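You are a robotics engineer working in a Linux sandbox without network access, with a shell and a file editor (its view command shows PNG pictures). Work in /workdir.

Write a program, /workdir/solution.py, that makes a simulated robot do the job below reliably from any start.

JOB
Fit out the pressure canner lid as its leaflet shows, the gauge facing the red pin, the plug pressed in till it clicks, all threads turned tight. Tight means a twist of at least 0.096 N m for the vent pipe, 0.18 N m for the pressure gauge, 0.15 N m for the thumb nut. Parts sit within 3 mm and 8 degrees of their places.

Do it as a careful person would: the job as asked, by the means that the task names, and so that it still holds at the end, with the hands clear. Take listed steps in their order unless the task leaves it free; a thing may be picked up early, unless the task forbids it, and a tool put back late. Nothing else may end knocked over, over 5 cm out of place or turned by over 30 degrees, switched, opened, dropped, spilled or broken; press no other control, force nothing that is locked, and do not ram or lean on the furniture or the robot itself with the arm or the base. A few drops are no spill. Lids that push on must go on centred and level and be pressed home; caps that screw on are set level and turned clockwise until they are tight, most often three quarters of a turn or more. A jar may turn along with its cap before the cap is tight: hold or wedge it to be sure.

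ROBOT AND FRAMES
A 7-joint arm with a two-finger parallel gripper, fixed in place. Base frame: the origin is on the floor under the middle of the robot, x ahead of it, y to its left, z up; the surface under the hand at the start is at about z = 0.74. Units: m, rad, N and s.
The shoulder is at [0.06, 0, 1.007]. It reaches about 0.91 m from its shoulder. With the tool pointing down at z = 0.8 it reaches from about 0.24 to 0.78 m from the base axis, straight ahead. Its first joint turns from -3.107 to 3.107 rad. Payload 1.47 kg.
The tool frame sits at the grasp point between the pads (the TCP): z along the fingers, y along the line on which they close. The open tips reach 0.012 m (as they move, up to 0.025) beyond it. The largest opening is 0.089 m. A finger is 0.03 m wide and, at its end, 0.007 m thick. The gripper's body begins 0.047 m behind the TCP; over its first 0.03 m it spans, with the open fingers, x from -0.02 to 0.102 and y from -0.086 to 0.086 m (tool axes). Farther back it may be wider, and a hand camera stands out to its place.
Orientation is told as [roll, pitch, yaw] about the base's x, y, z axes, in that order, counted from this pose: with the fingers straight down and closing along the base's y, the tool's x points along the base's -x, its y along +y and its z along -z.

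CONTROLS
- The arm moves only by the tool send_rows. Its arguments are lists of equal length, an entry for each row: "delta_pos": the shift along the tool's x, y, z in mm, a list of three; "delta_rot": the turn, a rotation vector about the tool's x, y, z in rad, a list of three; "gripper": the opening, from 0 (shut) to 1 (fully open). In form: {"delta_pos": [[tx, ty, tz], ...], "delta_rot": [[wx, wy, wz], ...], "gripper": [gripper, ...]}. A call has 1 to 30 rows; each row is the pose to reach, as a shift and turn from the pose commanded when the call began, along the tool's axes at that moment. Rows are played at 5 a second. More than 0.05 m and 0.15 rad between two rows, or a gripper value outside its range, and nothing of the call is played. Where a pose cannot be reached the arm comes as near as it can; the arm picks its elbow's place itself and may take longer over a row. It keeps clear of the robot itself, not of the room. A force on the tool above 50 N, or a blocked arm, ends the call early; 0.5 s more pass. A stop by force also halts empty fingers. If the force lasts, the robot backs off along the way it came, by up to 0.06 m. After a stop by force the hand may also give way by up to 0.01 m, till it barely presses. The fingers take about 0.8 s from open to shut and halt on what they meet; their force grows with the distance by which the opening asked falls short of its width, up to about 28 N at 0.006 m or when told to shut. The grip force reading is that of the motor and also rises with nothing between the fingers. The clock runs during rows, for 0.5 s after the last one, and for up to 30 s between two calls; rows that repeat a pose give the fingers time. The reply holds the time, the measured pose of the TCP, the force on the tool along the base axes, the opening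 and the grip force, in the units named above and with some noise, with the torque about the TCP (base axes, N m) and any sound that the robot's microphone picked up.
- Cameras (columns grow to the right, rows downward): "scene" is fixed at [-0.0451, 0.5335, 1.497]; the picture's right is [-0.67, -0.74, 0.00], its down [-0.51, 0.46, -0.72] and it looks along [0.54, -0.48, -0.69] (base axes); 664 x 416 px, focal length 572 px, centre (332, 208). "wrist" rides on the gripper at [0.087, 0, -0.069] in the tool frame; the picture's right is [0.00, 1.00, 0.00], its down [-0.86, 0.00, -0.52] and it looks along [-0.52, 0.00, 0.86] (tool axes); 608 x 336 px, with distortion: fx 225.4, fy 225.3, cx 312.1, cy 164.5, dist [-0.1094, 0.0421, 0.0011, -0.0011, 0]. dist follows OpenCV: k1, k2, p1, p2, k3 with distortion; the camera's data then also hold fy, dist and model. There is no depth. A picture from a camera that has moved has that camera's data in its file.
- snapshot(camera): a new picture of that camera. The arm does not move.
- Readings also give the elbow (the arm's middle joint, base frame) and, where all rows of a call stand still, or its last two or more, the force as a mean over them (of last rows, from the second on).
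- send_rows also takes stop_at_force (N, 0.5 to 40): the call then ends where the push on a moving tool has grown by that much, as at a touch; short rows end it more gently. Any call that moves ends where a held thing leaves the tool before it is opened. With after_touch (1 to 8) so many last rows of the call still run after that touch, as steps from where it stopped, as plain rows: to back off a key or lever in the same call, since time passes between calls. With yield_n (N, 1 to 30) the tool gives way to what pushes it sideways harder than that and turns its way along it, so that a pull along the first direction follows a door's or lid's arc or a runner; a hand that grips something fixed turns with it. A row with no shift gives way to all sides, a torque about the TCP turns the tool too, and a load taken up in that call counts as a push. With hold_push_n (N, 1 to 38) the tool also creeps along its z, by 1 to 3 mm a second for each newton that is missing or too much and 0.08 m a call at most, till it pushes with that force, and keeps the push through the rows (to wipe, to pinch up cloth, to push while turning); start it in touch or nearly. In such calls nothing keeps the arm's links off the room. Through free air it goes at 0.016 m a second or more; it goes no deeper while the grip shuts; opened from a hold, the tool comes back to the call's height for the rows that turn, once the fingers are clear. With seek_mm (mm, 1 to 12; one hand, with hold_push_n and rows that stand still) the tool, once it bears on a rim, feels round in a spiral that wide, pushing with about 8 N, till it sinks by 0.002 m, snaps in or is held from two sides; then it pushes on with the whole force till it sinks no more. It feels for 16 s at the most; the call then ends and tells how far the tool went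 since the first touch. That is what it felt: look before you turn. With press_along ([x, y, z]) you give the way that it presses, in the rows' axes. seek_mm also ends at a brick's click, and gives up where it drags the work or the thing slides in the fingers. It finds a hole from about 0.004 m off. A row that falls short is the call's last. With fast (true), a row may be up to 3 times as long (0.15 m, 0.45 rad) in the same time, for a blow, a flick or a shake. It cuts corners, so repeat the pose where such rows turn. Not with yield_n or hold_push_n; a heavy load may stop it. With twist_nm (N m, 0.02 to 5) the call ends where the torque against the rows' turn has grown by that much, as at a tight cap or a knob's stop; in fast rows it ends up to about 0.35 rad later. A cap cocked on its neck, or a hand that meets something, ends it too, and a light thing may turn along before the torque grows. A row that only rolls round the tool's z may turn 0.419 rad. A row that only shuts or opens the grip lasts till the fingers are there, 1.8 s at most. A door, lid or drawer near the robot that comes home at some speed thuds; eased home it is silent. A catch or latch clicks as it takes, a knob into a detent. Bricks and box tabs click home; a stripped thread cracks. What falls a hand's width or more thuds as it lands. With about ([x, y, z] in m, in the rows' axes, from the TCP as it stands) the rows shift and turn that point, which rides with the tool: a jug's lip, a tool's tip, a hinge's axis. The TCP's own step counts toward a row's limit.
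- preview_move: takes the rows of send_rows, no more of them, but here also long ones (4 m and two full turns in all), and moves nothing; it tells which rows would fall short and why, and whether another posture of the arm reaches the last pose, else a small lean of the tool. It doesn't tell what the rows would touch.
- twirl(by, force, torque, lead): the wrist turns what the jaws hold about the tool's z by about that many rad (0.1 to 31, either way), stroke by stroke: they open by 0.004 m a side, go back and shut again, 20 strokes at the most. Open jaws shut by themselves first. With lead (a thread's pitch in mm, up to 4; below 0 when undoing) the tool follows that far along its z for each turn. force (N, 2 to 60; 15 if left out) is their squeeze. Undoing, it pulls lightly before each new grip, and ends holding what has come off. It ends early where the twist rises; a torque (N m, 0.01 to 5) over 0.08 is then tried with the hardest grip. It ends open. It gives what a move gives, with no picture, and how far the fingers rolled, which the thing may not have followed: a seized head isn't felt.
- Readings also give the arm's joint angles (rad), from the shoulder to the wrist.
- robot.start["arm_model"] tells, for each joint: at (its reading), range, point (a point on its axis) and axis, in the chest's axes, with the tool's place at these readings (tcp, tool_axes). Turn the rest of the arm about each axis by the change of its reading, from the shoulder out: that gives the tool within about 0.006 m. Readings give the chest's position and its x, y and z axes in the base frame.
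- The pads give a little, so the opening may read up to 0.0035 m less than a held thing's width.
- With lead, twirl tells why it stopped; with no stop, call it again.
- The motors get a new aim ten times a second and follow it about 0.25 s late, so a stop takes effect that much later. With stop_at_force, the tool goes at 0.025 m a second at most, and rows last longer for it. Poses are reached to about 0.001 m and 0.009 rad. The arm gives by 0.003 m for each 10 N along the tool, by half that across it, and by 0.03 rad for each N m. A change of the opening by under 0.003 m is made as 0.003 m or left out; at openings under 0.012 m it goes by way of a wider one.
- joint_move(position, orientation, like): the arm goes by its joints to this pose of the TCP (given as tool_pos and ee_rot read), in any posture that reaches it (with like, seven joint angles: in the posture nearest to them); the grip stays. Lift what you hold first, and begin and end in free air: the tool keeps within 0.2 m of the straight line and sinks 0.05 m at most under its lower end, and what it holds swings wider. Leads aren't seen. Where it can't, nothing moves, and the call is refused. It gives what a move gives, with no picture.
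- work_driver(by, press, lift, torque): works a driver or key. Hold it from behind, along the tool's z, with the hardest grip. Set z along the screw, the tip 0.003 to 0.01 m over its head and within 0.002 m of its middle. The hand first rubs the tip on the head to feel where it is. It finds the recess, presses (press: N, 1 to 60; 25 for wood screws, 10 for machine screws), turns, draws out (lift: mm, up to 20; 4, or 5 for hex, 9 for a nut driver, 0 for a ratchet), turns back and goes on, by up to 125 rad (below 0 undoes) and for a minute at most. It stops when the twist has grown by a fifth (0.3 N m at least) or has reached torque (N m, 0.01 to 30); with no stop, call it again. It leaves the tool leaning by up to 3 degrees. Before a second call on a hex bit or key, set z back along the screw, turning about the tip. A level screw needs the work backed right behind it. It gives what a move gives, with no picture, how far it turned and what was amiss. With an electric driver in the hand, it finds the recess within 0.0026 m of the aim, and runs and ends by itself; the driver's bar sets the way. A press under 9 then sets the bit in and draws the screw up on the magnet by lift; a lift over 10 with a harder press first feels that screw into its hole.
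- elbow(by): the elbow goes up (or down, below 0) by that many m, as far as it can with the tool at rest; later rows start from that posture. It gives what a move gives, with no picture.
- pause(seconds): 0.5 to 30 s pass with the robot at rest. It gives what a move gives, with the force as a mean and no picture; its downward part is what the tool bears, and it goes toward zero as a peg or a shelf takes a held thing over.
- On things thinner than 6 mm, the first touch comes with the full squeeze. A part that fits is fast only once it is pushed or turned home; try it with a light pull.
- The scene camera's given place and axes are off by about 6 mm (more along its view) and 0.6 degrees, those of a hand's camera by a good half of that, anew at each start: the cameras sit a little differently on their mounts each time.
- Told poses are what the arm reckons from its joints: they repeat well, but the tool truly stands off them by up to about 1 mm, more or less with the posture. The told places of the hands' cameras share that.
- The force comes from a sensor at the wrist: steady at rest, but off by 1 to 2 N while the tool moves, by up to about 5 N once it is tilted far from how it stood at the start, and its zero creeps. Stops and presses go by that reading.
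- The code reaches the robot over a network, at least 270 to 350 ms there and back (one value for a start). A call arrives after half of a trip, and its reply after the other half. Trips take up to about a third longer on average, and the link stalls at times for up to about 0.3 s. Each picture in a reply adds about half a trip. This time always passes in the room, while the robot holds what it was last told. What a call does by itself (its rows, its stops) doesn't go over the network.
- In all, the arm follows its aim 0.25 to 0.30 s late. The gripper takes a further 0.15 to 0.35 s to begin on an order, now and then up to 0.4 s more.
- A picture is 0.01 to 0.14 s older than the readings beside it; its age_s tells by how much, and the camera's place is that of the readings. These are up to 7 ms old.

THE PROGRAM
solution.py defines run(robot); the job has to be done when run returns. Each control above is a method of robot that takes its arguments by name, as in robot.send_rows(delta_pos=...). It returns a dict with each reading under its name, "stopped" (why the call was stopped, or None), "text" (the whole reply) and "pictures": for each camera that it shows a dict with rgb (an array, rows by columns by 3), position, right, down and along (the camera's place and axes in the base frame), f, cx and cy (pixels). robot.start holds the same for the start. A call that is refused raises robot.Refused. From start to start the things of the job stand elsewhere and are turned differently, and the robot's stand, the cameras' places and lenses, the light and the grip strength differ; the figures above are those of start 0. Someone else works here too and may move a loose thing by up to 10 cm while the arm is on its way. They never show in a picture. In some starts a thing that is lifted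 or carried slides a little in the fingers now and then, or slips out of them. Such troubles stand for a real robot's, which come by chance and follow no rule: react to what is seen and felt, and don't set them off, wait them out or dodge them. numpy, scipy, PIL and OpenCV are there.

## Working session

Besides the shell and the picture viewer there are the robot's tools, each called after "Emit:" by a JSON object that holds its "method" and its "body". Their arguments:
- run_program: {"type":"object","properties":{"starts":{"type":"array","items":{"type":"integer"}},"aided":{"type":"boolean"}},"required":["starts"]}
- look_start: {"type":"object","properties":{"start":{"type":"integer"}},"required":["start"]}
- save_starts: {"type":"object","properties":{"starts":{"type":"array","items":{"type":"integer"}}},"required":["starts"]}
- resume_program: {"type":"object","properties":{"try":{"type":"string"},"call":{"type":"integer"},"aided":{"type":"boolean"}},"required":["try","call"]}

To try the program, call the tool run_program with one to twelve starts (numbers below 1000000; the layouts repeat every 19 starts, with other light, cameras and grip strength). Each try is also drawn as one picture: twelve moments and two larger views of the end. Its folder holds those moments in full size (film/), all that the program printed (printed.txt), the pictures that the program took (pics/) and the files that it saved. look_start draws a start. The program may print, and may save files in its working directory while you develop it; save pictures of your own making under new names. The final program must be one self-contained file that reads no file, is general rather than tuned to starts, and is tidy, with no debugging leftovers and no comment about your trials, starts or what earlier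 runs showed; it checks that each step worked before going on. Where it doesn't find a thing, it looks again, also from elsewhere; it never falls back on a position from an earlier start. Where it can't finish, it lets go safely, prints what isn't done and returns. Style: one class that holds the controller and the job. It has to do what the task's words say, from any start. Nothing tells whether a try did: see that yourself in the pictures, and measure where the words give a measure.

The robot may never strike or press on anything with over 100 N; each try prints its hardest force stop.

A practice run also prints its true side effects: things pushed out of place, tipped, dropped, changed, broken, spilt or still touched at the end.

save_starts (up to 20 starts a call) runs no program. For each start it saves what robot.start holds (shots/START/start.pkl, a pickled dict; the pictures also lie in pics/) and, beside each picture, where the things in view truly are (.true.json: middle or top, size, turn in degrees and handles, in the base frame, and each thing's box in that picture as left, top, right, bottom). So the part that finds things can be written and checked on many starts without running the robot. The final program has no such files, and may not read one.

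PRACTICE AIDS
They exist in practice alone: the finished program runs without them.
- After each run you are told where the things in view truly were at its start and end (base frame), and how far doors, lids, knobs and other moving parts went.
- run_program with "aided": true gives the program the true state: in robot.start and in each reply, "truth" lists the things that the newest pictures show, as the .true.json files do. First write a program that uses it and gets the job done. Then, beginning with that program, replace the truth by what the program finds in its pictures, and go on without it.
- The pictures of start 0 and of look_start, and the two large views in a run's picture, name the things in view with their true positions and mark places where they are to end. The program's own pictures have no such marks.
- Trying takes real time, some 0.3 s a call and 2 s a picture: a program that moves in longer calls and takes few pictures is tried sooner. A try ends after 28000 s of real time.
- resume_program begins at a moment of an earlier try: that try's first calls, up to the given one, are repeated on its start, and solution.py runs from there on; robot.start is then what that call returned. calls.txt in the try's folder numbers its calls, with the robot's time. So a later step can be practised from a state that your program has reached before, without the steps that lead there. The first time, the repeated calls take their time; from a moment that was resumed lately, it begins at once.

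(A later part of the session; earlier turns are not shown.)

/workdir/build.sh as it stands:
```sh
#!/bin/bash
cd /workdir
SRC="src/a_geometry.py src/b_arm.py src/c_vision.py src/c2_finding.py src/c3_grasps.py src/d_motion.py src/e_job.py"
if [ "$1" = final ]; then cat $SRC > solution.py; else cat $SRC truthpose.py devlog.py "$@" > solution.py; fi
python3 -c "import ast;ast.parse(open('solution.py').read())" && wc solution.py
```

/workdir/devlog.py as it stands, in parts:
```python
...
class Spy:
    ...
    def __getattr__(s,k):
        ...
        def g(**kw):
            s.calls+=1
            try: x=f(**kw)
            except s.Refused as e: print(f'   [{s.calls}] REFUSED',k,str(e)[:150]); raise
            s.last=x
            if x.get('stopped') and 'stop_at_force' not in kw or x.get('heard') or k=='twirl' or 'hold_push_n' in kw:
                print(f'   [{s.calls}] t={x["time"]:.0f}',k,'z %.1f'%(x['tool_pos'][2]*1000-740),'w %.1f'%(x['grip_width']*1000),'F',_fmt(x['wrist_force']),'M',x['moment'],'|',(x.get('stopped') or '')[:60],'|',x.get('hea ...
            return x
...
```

Emit:
{"method": "run_program", "body": {"starts": [173,174,175,176,177,178]}}

```text
start 173: the program ran to its end; ended at 1591 s after 671 calls; force stops 0; side effects: none; picture: runs/054_start173/film.png
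truly, at the start (base frame, m): lid handle middle [0.222, 0.49, 0.756], turned -109.0 degrees; lock pin middle [0.553, 0.097, 0.751], turned 123.0 degrees; regulator weight middle [0.45, 0.672, 0.76], turned 180.0 degrees; weight ring middle [0.371, 0.599, 0.744], turned 46.0 degrees; weight ring middle [0.441, 0.564, 0.744], turned 101.0 degrees; gauge washer middle [0.327, 0.476, 0.756], turned -58.0 degrees; thumb nut middle [0.229, 0.406, 0.746], turned -168.0 degrees; safety plug middle [0.634, 0.284, 0.749], turned 106.0 degrees; vent pipe middle [0.362, 0.286, 0.75], turned 34.0 degrees; pressure gauge middle [0.579, 0.199, 0.768], turned 103.0 degrees; long rail middle [0.173, 0.576, 0.762], turned -45.0 degrees; long rail middle [0.205, 0.544, 0.762], turned -45.0 degrees; washer rest middle [0.327, 0.476, 0.747], turned -58.0 degrees; towel holder middle [0.117, 0.753, 0.749], turned -45.0 degrees
truly, at the end (base frame, m): lid handle middle [0.513, 0.387, 0.79], turned 137.0 degrees; lock pin middle [0.464, 0.337, 0.786], turned 169.0 degrees; regulator weight middle [0.533, 0.314, 0.82], turned 180.0 degrees; weight ring middle [0.534, 0.313, 0.82], turned 20.0 degrees; weight ring middle [0.533, 0.315, 0.811], turned 106.0 degrees; thumb nut middle [0.513, 0.387, 0.812], turned -10.0 degrees; safety plug middle [0.44, 0.406, 0.787], turned 102.0 degrees; vent pipe middle [0.533, 0.314, 0.801], turned -105.0 degrees; pressure gauge middle [0.56, 0.434, 0.823], turned -44.0 degrees; canner lid leaflet middle [0.681, 0.547, 0.883], turned -45.0 degrees; pressure canner lid middle [0.513, 0.387, 0.776], turned -45.0 degrees; fittings board middle [0.676, 0.254, 0.753], turned -46.0 degrees; washer rest middle [0.327, 0.476, 0.747], turned -58.0 degrees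; short rail middle [0.302, 0.641, 0.762], turned -45.0 degrees; short rail middle [0.366, 0.706, 0.762], turned -45.0 degrees; long rail middle [0.205, 0.544, 0.762], turned -45.0 degrees
Trying again: the vent pipe slipped out of the fingers.
Trying again: the second ring slipped out of the fingers.

start 174: the program ran to its end; ended at 1439 s after 540 calls; force stops 0; side effects: none; picture: runs/054_start174/film.png
truly, at the start (base frame, m): lid handle middle [0.252, 0.54, 0.756], turned -29.0 degrees; lock pin middle [0.237, 0.316, 0.751], turned 105.0 degrees; regulator weight middle [0.21, 0.608, 0.76], turned -157.0 degrees; weight ring middle [0.343, 0.718, 0.744], turned -152.0 degrees; weight ring middle [0.333, 0.624, 0.744], turned -115.0 degrees; gauge washer middle [0.179, 0.464, 0.756], turned -43.0 degrees; thumb nut middle [0.271, 0.596, 0.746], turned 124.0 degrees; safety plug middle [0.275, 0.291, 0.749], turned 90.0 degrees; vent pipe middle [0.544, 0.183, 0.75], turned 128.0 degrees; pressure gauge middle [0.51, 0.245, 0.768], turned 26.0 degrees; pressure canner lid middle [0.407, 0.421, 0.776], turned -45.0 degrees; canner lid leaflet middle [0.587, 0.568, 0.883], turned -46.0 degrees; fittings board middle [0.517, 0.274, 0.753], turned -47.0 degrees; washer rest middle [0.179, 0.464, 0.747], turned -43.0 degrees
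truly, at the end (base frame, m): lid handle middle [0.396, 0.423, 0.79], turned -44.0 degrees; lock pin middle [0.349, 0.373, 0.786], turned 76.0 degrees; regulator weight middle [0.418, 0.35, 0.82], turned 144.0 degrees; weight ring middle [0.418, 0.351, 0.811], turned 163.0 degrees; weight ring middle [0.418, 0.351, 0.82], turned -85.0 degrees; thumb nut middle [0.397, 0.423, 0.812], turned -65.0 degrees; safety plug middle [0.323, 0.442, 0.787], turned 61.0 degrees; vent pipe middle [0.418, 0.35, 0.801], turned -101.0 degrees; pressure gauge middle [0.443, 0.471, 0.823], turned -42.0 degrees; canner lid leaflet middle [0.587, 0.568, 0.883], turned -46.0 degrees; pressure canner lid middle [0.397, 0.423, 0.776], turned -44.0 degrees; fittings board middle [0.517, 0.274, 0.753], turned -47.0 degrees; washer rest middle [0.179, 0.464, 0.747], turned -43.0 degrees; short rail middle [0.196, 0.677, 0.762], turned -45.0 degrees; short rail middle [0.26, 0.741, 0.762], turned -45.0 degrees; long rail middle [0.099, 0.58, 0.762], turned -45.0 degrees

start 175: the program ran to its end; ended at 1539 s after 577 calls; force stops 0; side effects: none; picture: runs/054_start175/film.png
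truly, at the start (base frame, m): lid handle middle [0.502, 0.192, 0.756], turned -131.0 degrees; lock pin middle [0.668, -0.232, 0.751], turned 26.0 degrees; regulator weight middle [0.345, 0.283, 0.76], turned -4.0 degrees; weight ring middle [0.293, 0.188, 0.744], turned -150.0 degrees; weight ring middle [0.594, 0.229, 0.744], turned 165.0 degrees; gauge washer middle [0.38, 0.213, 0.756], turned -123.0 degrees; thumb nut middle [0.533, 0.301, 0.746], turned -158.0 degrees; safety plug middle [0.487, -0.25, 0.749], turned 158.0 degrees; vent pipe middle [0.542, -0.241, 0.75], turned 66.0 degrees; pressure gauge middle [0.514, -0.185, 0.768], turned -165.0 degrees; fittings board middle [0.505, -0.19, 0.753], turned -90.0 degrees; pressure canner lid middle [0.485, 0.01, 0.776], turned -90.0 degrees; canner lid leaflet middle [0.724, 0.01, 0.883], turned -90.0 degrees
truly, at the end (base frame, m): lid handle middle [0.485, 0.012, 0.79], turned -90.0 degrees; lock pin middle [0.414, 0.011, 0.786], turned 102.0 degrees; regulator weight middle [0.447, -0.054, 0.82], turned -106.0 degrees; weight ring middle [0.446, -0.054, 0.82], turned -150.0 degrees; weight ring middle [0.447, -0.055, 0.811], turned 179.0 degrees; thumb nut middle [0.484, 0.011, 0.812], turned 11.0 degrees; safety plug middle [0.447, 0.077, 0.787], turned 159.0 degrees; vent pipe middle [0.446, -0.055, 0.801], turned -121.0 degrees; pressure gauge middle [0.55, 0.011, 0.823], turned -90.0 degrees; canner lid leaflet middle [0.724, 0.01, 0.883], turned -90.0 degrees; pressure canner lid middle [0.484, 0.011, 0.776], turned -90.0 degrees; fittings board middle [0.505, -0.19, 0.753], turned -90.0 degrees; washer rest middle [0.38, 0.213, 0.747], turned -123.0 degrees; short rail middle [0.517, 0.34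, 0.762], turned -90.0 degrees; short rail middle [0.608, 0.34, 0.762], turned -90.0 degrees; long rail middle [0.38, 0.34, 0.762], turned -90.0 degrees

start 176: the program ran to its end; ended at 1543 s after 597 calls; force stops 0; side effects: none; picture: runs/054_start176/film.png
truly, at the start (base frame, m): lid handle middle [0.323, 0.565, 0.756], turned 43.0 degrees; lock pin middle [0.673, 0.344, 0.751], turned 18.0 degrees; regulator weight middle [0.191, 0.52, 0.76], turned 152.0 degrees; weight ring middle [0.102, 0.485, 0.744], turned -26.0 degrees; weight ring middle [0.285, 0.632, 0.744], turned 34.0 degrees; gauge washer middle [0.154, 0.425, 0.756], turned -65.0 degrees; thumb nut middle [0.149, 0.559, 0.746], turned 75.0 degrees; safety plug middle [0.478, 0.298, 0.749], turned 125.0 degrees; vent pipe middle [0.629, 0.269, 0.75], turned 74.0 degrees; pressure gauge middle [0.583, 0.315, 0.792], turned -45.0 degrees; pressure canner lid middle [0.371, 0.385, 0.776], turned -45.0 degrees; canner lid leaflet middle [0.54, 0.554, 0.883], turned -45.0 degrees; fittings board middle [0.527, 0.258, 0.753], turned -45.0 degrees; washer rest middle [0.154, 0.425, 0.747], turned -65.0 degrees
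truly, at the end (base frame, m): lid handle middle [0.373, 0.386, 0.79], turned -45.0 degrees; lock pin middle [0.324, 0.336, 0.786], turned 94.0 degrees; regulator weight middle [0.393, 0.312, 0.82], turned 93.0 degrees; weight ring middle [0.393, 0.313, 0.82], turned -87.0 degrees; weight ring middle [0.393, 0.313, 0.811], turned -57.0 degrees; gauge washer middle [0.418, 0.433, 0.787], turned -110.0 degrees; thumb nut middle [0.373, 0.386, 0.812], turned -111.0 degrees; safety plug middle [0.299, 0.405, 0.787], turned 41.0 degrees; vent pipe middle [0.393, 0.312, 0.801], turned -118.0 degrees; pressure gauge middle [0.419, 0.432, 0.823], turned -44.0 degrees; canner lid leaflet middle [0.54, 0.554, 0.883], turned -45.0 degrees; pressure canner lid middle [0.373, 0.386, 0.776], turned -45.0 degrees; fittings board middle [0.526, 0.258, 0.753], turned -45.0 degrees; washer rest middle [0.154, 0.425, 0.747], turned -65.0 degrees; short rail middle [0.161, 0.641, 0.762], turned -45.0 degrees; short rail middle [0.225, 0.706, 0.762], turned -45.0 degrees
Trying again: the nut seems to have moved.

start 177: the program ran to its end; ended at 1536 s after 598 calls; force stops 1, the hardest at 50 N; side effects: none; picture: runs/054_start177/film.png
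truly, at the start (base frame, m): lid handle middle [0.597, 0.345, 0.756], turned -10.0 degrees; lock pin middle [0.313, -0.039, 0.751], turned -79.0 degrees; regulator weight middle [0.472, 0.261, 0.76], turned 3.0 degrees; weight ring middle [0.534, 0.253, 0.744], turned -172.0 degrees; weight ring middle [0.486, 0.333, 0.744], turned -85.0 degrees; gauge washer middle [0.373, 0.273, 0.756], turned -62.0 degrees; thumb nut middle [0.336, 0.345, 0.746], turned 48.0 degrees; safety plug middle [0.604, -0.128, 0.749], turned -32.0 degrees; vent pipe middle [0.487, -0.081, 0.75], turned -103.0 degrees; pressure gauge middle [0.311, -0.115, 0.76], turned -133.0 degrees; pressure canner lid middle [0.485, 0.06, 0.776], turned -90.0 degrees; fittings board middle [0.449, -0.131, 0.753], turned -83.0 degrees; canner lid leaflet middle [0.724, 0.06, 0.883], turned -90.0 degrees
truly, at the end (base frame, m): lid handle middle [0.483, 0.06, 0.79], turned -90.0 degrees; lock pin middle [0.414, 0.06, 0.786], turned -49.0 degrees; regulator weight middle [0.446, -0.005, 0.82], turned -55.0 degrees; weight ring middle [0.446, -0.004, 0.811], turned 128.0 degrees; weight ring middle [0.445, -0.005, 0.82], turned -84.0 degrees; thumb nut middle [0.483, 0.061, 0.812], turned -136.0 degrees; safety plug middle [0.445, 0.127, 0.787], turned -2.0 degrees; pressure gauge middle [0.549, 0.061, 0.823], turned -90.0 degrees; canner lid leaflet middle [0.724, 0.06, 0.883], turned -90.0 degrees; pressure canner lid middle [0.483, 0.061, 0.776], turned -90.0 degrees; fittings board middle [0.449, -0.131, 0.753], turned -83.0 degrees; washer rest middle [0.373, 0.273, 0.747], turned -62.0 degrees; short rail middle [0.517, 0.39, 0.762], turned -90.0 degrees; short rail middle [0.608, 0.39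, 0.762], turned -90.0 degrees; long rail middle [0.38, 0.39, 0.762], turned -90.0 degrees; long rail middle [0.562, 0.435, 0.762], turned -90.0 degrees

start 178: the program ran to its end; ended at 1495 s after 582 calls; force stops 0; side effects: none; picture: runs/054_start178/film.png
truly, at the start (base frame, m): lid handle middle [0.272, 0.694, 0.756], turned 48.0 degrees; lock pin middle [0.462, 0.323, 0.751], turned 108.0 degrees; regulator weight middle [0.114, 0.573, 0.76], turned -6.0 degrees; weight ring middle [0.139, 0.468, 0.744], turned 80.0 degrees; weight ring middle [0.218, 0.61, 0.744], turned 83.0 degrees; gauge washer middle [0.185, 0.532, 0.756], turned -50.0 degrees; thumb nut middle [0.198, 0.686, 0.746], turned 177.0 degrees; safety plug middle [0.586, 0.316, 0.749], turned -56.0 degrees; vent pipe middle [0.396, 0.219, 0.75], turned -33.0 degrees; pressure gauge middle [0.627, 0.337, 0.75], turned 179.0 degrees; long rail middle [0.064, 0.615, 0.762], turned -45.0 degrees; long rail middle [0.032, 0.647, 0.762], turned -45.0 degrees; washer rest middle [0.185, 0.532, 0.747], turned -50.0 degrees; short rail middle [0.16, 0.712, 0.762], turned -45.0 degrees; towel holder middle [-0.025, 0.824, 0.749], turned -45.0 degrees; long rail middle [0.16, 0.776, 0.762], turned -45.0 degrees
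truly, at the end (base frame, m): lid handle middle [0.373, 0.456, 0.79], turned -45.0 degrees; lock pin middle [0.324, 0.406, 0.786], turned 119.0 degrees; regulator weight middle [0.393, 0.383, 0.82], turned -6.0 degrees; weight ring middle [0.393, 0.382, 0.811], turned 63.0 degrees; weight ring middle [0.394, 0.382, 0.82], turned 71.0 degrees; thumb nut middle [0.373, 0.456, 0.812], turned -13.0 degrees; safety plug middle [0.299, 0.475, 0.787], turned 5.0 degrees; vent pipe middle [0.393, 0.383, 0.801], turned -162.0 degrees; pressure gauge middle [0.42, 0.503, 0.823], turned -45.0 degrees; canner lid leaflet middle [0.54, 0.625, 0.883], turned -45.0 degrees; pressure canner lid middle [0.373, 0.456, 0.776], turned -45.0 degrees; fittings board middle [0.527, 0.329, 0.753], turned -45.0 degrees; washer rest middle [0.185, 0.532, 0.747], turned -50.0 degrees; short rail middle [0.16, 0.712, 0.762], turned -45.0 degrees; short rail middle [0.225, 0.776, 0.762], turned -45.0 degrees; long rail middle [0.064, 0.615, 0.762], turned -45.0 degrees
```

```bash
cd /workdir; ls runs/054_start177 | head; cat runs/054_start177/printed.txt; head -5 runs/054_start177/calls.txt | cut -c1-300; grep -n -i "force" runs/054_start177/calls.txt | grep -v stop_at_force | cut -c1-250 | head
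```

```text
calls.txt
film
film.png
pics
printed.txt
solution.py
1 3.9 s joint_move
2 5.2 s send_rows
3 5.5 s snapshot
4 7.8 s joint_move
5 9.1 s send_rows
```

View /workdir/runs/054_start177/film.png

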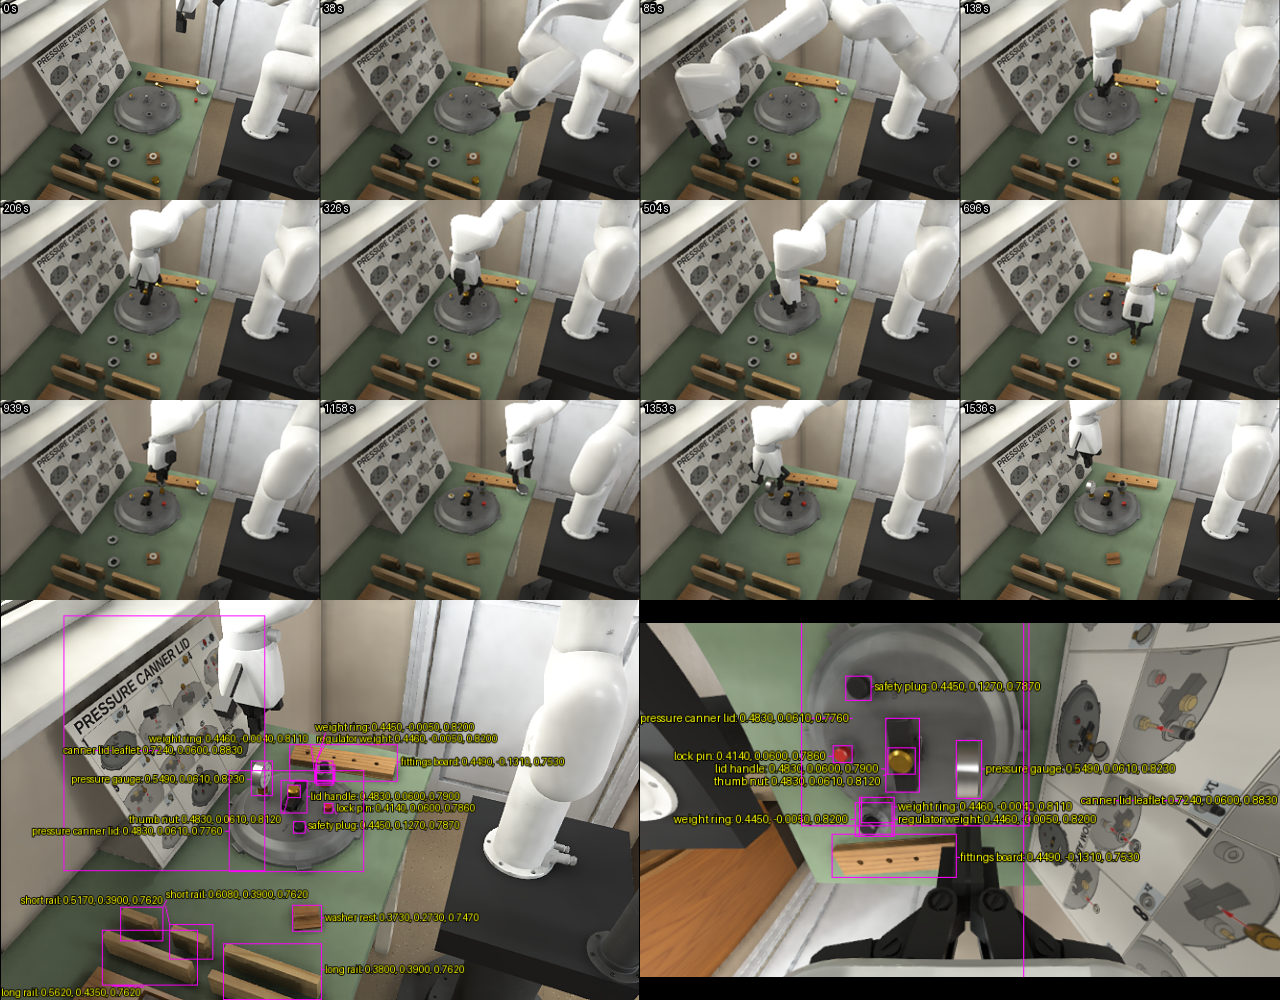

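```bash
cd /workdir && awk '{print $4,$5,$6,$7}' runs/054_start177/calls.txt | sort | uniq -c; awk '{d=$2-p; p=$2; if ($4!="send_rows" && $4!="snapshot" && $4!="joint_move" || d>5.5) print $0, d}' runs/054_start177/calls.txt | head -120; ls runs/054_start177/pics | head -8; ls runs/054_start177/film
```

```text
    100 joint_move   
    390 send_rows   
     96 snapshot   
     11 twirl   
10 20.8 s joint_move 6.1
37 68.6 s send_rows 14.2
93 184.2 s joint_move 6.3
136 293.6 s twirl 30.8
138 326.5 s twirl 31.1
140 366.5 s twirl 38.2
142 397.9 s twirl 30.1
144 425.7 s twirl 26.5
146 439.1 s twirl 12.1
244 634.1 s send_rows 8.7
270 685.0 s send_rows 5.6
300 772.2 s twirl 29.5
302 804.2 s twirl 30.1
304 843.6 s twirl 37.5
306 860.6 s twirl 14.9
308 874.7 s twirl 12.3
323 905.1 s joint_move 6.2
449 1158.3 s send_rows 10.3
473 1208.8 s send_rows 9.2
500 1267.7 s joint_move 10.1
533 1332.8 s send_rows 6.3
534 1339.1 s send_rows 6.3
535 1345.4 s send_rows 6.3
540 1361.7 s send_rows 6.3
541 1368.0 s send_rows 6.3
542 1374.3 s send_rows 6.3
547 1390.4 s send_rows 6.3
548 1396.7 s send_rows 6.3
549 1402.9 s send_rows 6.2
554 1418.6 s send_rows 6.3
555 1424.9 s send_rows 6.3
556 1431.2 s send_rows 6.3
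561 1448.3 s send_rows 7.1
562 1454.6 s send_rows 6.3
563 1460.9 s send_rows 6.3
568 1478.0 s send_rows 6.3
569 1484.2 s send_rows 6.2
570 1490.4 s send_rows 6.2
000_scene.json
000_scene.png
000_wrist.json
000_wrist.png
004_wrist.json
004_wrist.png
007_wrist.json
007_wrist.png
00_0s.png
01_38s.png
02_85s.png
03_138s.png
04_206s.png
05_326s.png
06_504s.png
07_696s.png
08_939s.png
09_1158s.png
10_1353s.png
11_1536s.png
```

```bash
cd /workdir && grep -h -o "| stopped[^|]*|" runs/0[3-5]*/log.txt | sed 's/row [0-9]*/row N/' | sort | uniq -c | sort -rn | head -20; sed -n 100,160p runs/054_start177/calls.txt | awk '{d=$2-p; p=$2; printf "%s %s %.1f; ", $1, $4, d}'
```

```text
     44 | stopped in row N: the torque grew by the amount asked; the  |
     16 | stopped in row N: the held thing left the tool; the commande |
      2 | stopped in row N: the force on the tool passed its limit at  |
100 send_rows 197.4; 101 send_rows 1.9; 102 send_rows 2.1; 103 send_rows 1.7; 104 joint_move 2.8; 105 send_rows 2.1; 106 snapshot 0.3; 107 send_rows 1.6; 108 send_rows 2.5; 109 send_rows 2.5; 110 send_rows 2.5; 111 send_rows 1.6; 112 send_rows 1.8; 113 send_rows 2.3; 114 send_rows 1.7; 115 send_rows 1.7; 116 send_rows 1.7; 117 send_rows 1.1; 118 send_rows 1.1; 119 send_rows 2.5; 120 send_rows 2.5; 121 send_rows 2.5; 122 send_rows 2.5; 123 send_rows 2.5; 124 send_rows 1.4; 125 send_rows 1.8; 126 send_rows 2.3; 127 send_rows 1.7; 128 send_rows 1.6; 129 send_rows 1.7; 130 send_rows 1.5; 131 joint_move 1.5; 132 send_rows 1.3; 133 snapshot 0.4; 134 send_rows 2.8; 135 send_rows 1.9; 136 twirl 30.8; 137 send_rows 1.8; 138 twirl 31.1; 139 send_rows 1.8; 140 twirl 38.2; 141 send_rows 1.3; 142 twirl 30.1; 143 send_rows 1.3; 144 twirl 26.5; 145 send_rows 1.3; 146 twirl 12.1; 147 send_rows 1.9; 148 joint_move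 1.9; 149 send_rows 1.3; 150 send_rows 2.3; 151 snapshot 0.3; 152 joint_move 3.8; 153 send_rows 1.3; 154 snapshot 0.3; 155 joint_move 2.5; 156 send_rows 1.3; 157 snapshot 0.3; 158 send_rows 2.1; 159 joint_move 5.2; 160 send_rows 1.9; 
```

```bash
cd /workdir && grep -B4 -A3 "passed its limit" runs/0[3-5]*/log.txt | cut -c1-220; sed -i "s/if x.get('stopped') and 'stop_at_force' not in kw or/if x.get('stopped') and ('stop_at_force' not in kw or 'its limit' in x['stopped']) or 'its limit' in x.get('text','') or/" devlog.py && grep -n "its limit" devlog.py | cut -c1-200; tail -12 devlog.py | cut -c1-160; ./build.sh
```

```text
runs/030_start121/log.txt-[421 t=1112 p77] plan washer 0>0 1.0s cost 3.14 way (0, 0) at 0.0 -0.0 -1.0 pick 0 c0.00 place 0 c1.08 q 1.0 0.7 -0.0 1.6 0.0 0.9 -1.1
runs/030_start121/log.txt-Trying again: the fingers missed the washer.
runs/030_start121/log.txt-[440 t=1149 p81] search washer 0.06 3 match 0.47 at -151.0 240.8 2.7 tilt 0 err -0.3 -0.2 0.5 0deg
runs/030_start121/log.txt-[440 t=1149 p81] plan washer 0>0 1.0s cost 3.16 way (0, 0) at 0.0 -0.0 -1.0 pick 0 c0.00 place 0 c1.10 q 1.0 0.7 -0.0 1.6 0.0 0.9 0.2
runs/030_start121/log.txt:   [447] t=1165 send_rows z 27.4 w 0.0 F -0.3 0.1 0.4 M [-0.01, -0.05, 0.02] | stopped in row 1: the force on the tool passed its limit at  |  
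runs/030_start121/log.txt-Trying again: the fingers missed the washer.
runs/030_start121/log.txt-[459 t=1187 p85] search washer 0.06 3 match 0.44 at -151.7 243.4 2.9 tilt 0 err 0.4 0.1 0.7 0deg
runs/030_start121/log.txt-[459 t=1187 p85] plan washer 0>0 1.3s cost 3.11 way (0, 0) at 0.0 -0.0 -1.0 pick 0 c0.00 place 0 c1.08 q 1.0 0.7 -0.0 1.6 0.0 0.9 -1.1
--
runs/049_start158/log.txt-[264 t=714 p54] hold plug shift -0.1 -0.1 -0.1 at -38.6 65.7 70.8 tilt 1 err 0.5 1.9 -0.2 21deg ******
runs/049_start158/log.txt-[267 t=721 p54]    lowered: part at -37.5 66.3 43.6 F -0.6 0.5 0.2 aim 1: 0.21
runs/049_start158/log.txt-   [268] t=724 send_rows z 75.0 w 21.1 F -1.9 3.1 4.1 M [0.11, 0.02, -0.01] |  |  
runs/049_start158/log.txt-   [269] t=726 send_rows z 74.5 w 21.1 F -7.7 -0.2 17.1 M [0.05, 0.11, -0.03] |  |  
runs/049_start158/log.txt:   [270] t=728 send_rows z 71.5 w 19.6 F 0.2 0.1 0.1 M [-0.02, 0.0, 0.0] | stopped in row 5: the force on the tool passed its limit at  |  
runs/049_start158/log.txt-   [271] t=731 send_rows z 71.4 w 19.6 F -14.2 -4.8 31.6 M [-0.19, 0.34, -0.02] |  |  
runs/049_start158/log.txt-   [272] t=734 send_rows z 71.4 w 19.6 F -12.7 -3.7 34.2 M [-0.14, 0.34, -0.05] |  |  
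runs/049_start158/log.txt-   [273] t=736 send_rows z 71.4 w 19.6 F -11.1 -2.2 36.5 M [-0.19, 0.33, -0.06] |  |  
18:            if x.get('stopped') and ('stop_at_force' not in kw or 'its limit' in x['stopped']) or 'its limit' in x.get('text','') or x.get('heard') or k=='twirl' or 'hold_push_n' in kw:
    r=_print_on(*a); print('   print %.4f'%r); return r
LAST={'fits':[]}
_locate,_fit=locate,fit
def locate(*a,**k):
    r=_locate(*a,**k); LAST['locate']=r[1]; return r
def fit(*a,**k):
    r=_fit(*a,**k); LAST['fit']=r[1]
    if a[1]!='lid': LAST['fits']=LAST['fits'][-30:]+[r[1]]
    return r
def run(robot):
    try: Dev(Spy(robot)).run()
    except SystemError as e: print('Stopped',e)
  1809  11698 100195 solution.py
```

Emit:
{"method": "run_program", "body": {"starts": [177], "aided": true}}

```text
start 177: the program ran to its end; ended at 1692 s after 682 calls; force stops 0; side effects: none; picture: runs/055_start177/film.png
truly, at the start (base frame, m): lid handle middle [0.597, 0.345, 0.756], turned -10.0 degrees; lock pin middle [0.313, -0.039, 0.751], turned -79.0 degrees; regulator weight middle [0.472, 0.261, 0.76], turned 3.0 degrees; weight ring middle [0.534, 0.253, 0.744], turned -172.0 degrees; weight ring middle [0.486, 0.333, 0.744], turned -85.0 degrees; gauge washer middle [0.373, 0.273, 0.756], turned -62.0 degrees; thumb nut middle [0.336, 0.345, 0.746], turned 48.0 degrees; safety plug middle [0.604, -0.128, 0.749], turned -32.0 degrees; vent pipe middle [0.487, -0.081, 0.75], turned -103.0 degrees; pressure gauge middle [0.311, -0.115, 0.76], turned -133.0 degrees; pressure canner lid middle [0.485, 0.06, 0.776], turned -90.0 degrees; fittings board middle [0.449, -0.131, 0.753], turned -83.0 degrees; canner lid leaflet middle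 [0.724, 0.06, 0.883], turned -90.0 degrees
truly, at the end (base frame, m): lid handle middle [0.482, 0.058, 0.79], turned -90.0 degrees; lock pin middle [0.411, 0.059, 0.786], turned -49.0 degrees; regulator weight middle [0.444, -0.007, 0.82], turned -60.0 degrees; weight ring middle [0.445, -0.007, 0.811], turned 127.0 degrees; weight ring middle [0.445, -0.007, 0.82], turned -97.0 degrees; thumb nut middle [0.482, 0.059, 0.812], turned -135.0 degrees; safety plug middle [0.444, 0.125, 0.787], turned -2.0 degrees; vent pipe middle [0.444, -0.007, 0.801], turned -101.0 degrees; pressure gauge middle [0.548, 0.059, 0.823], turned -90.0 degrees; canner lid leaflet middle [0.724, 0.06, 0.883], turned -90.0 degrees; pressure canner lid middle [0.482, 0.059, 0.776], turned -90.0 degrees; fittings board middle [0.449, -0.131, 0.753], turned -83.0 degrees; washer rest middle [0.373, 0.273, 0.747], turned -62.0 degrees; short rail middle [0.517, 0.39, 0.762], turned -90.0 degrees; short rail middle [0.608, 0.39, 0.762], turned -90.0 degrees; long rail middle [0.38, 0.39, 0.762], turned -90.0 degrees
```

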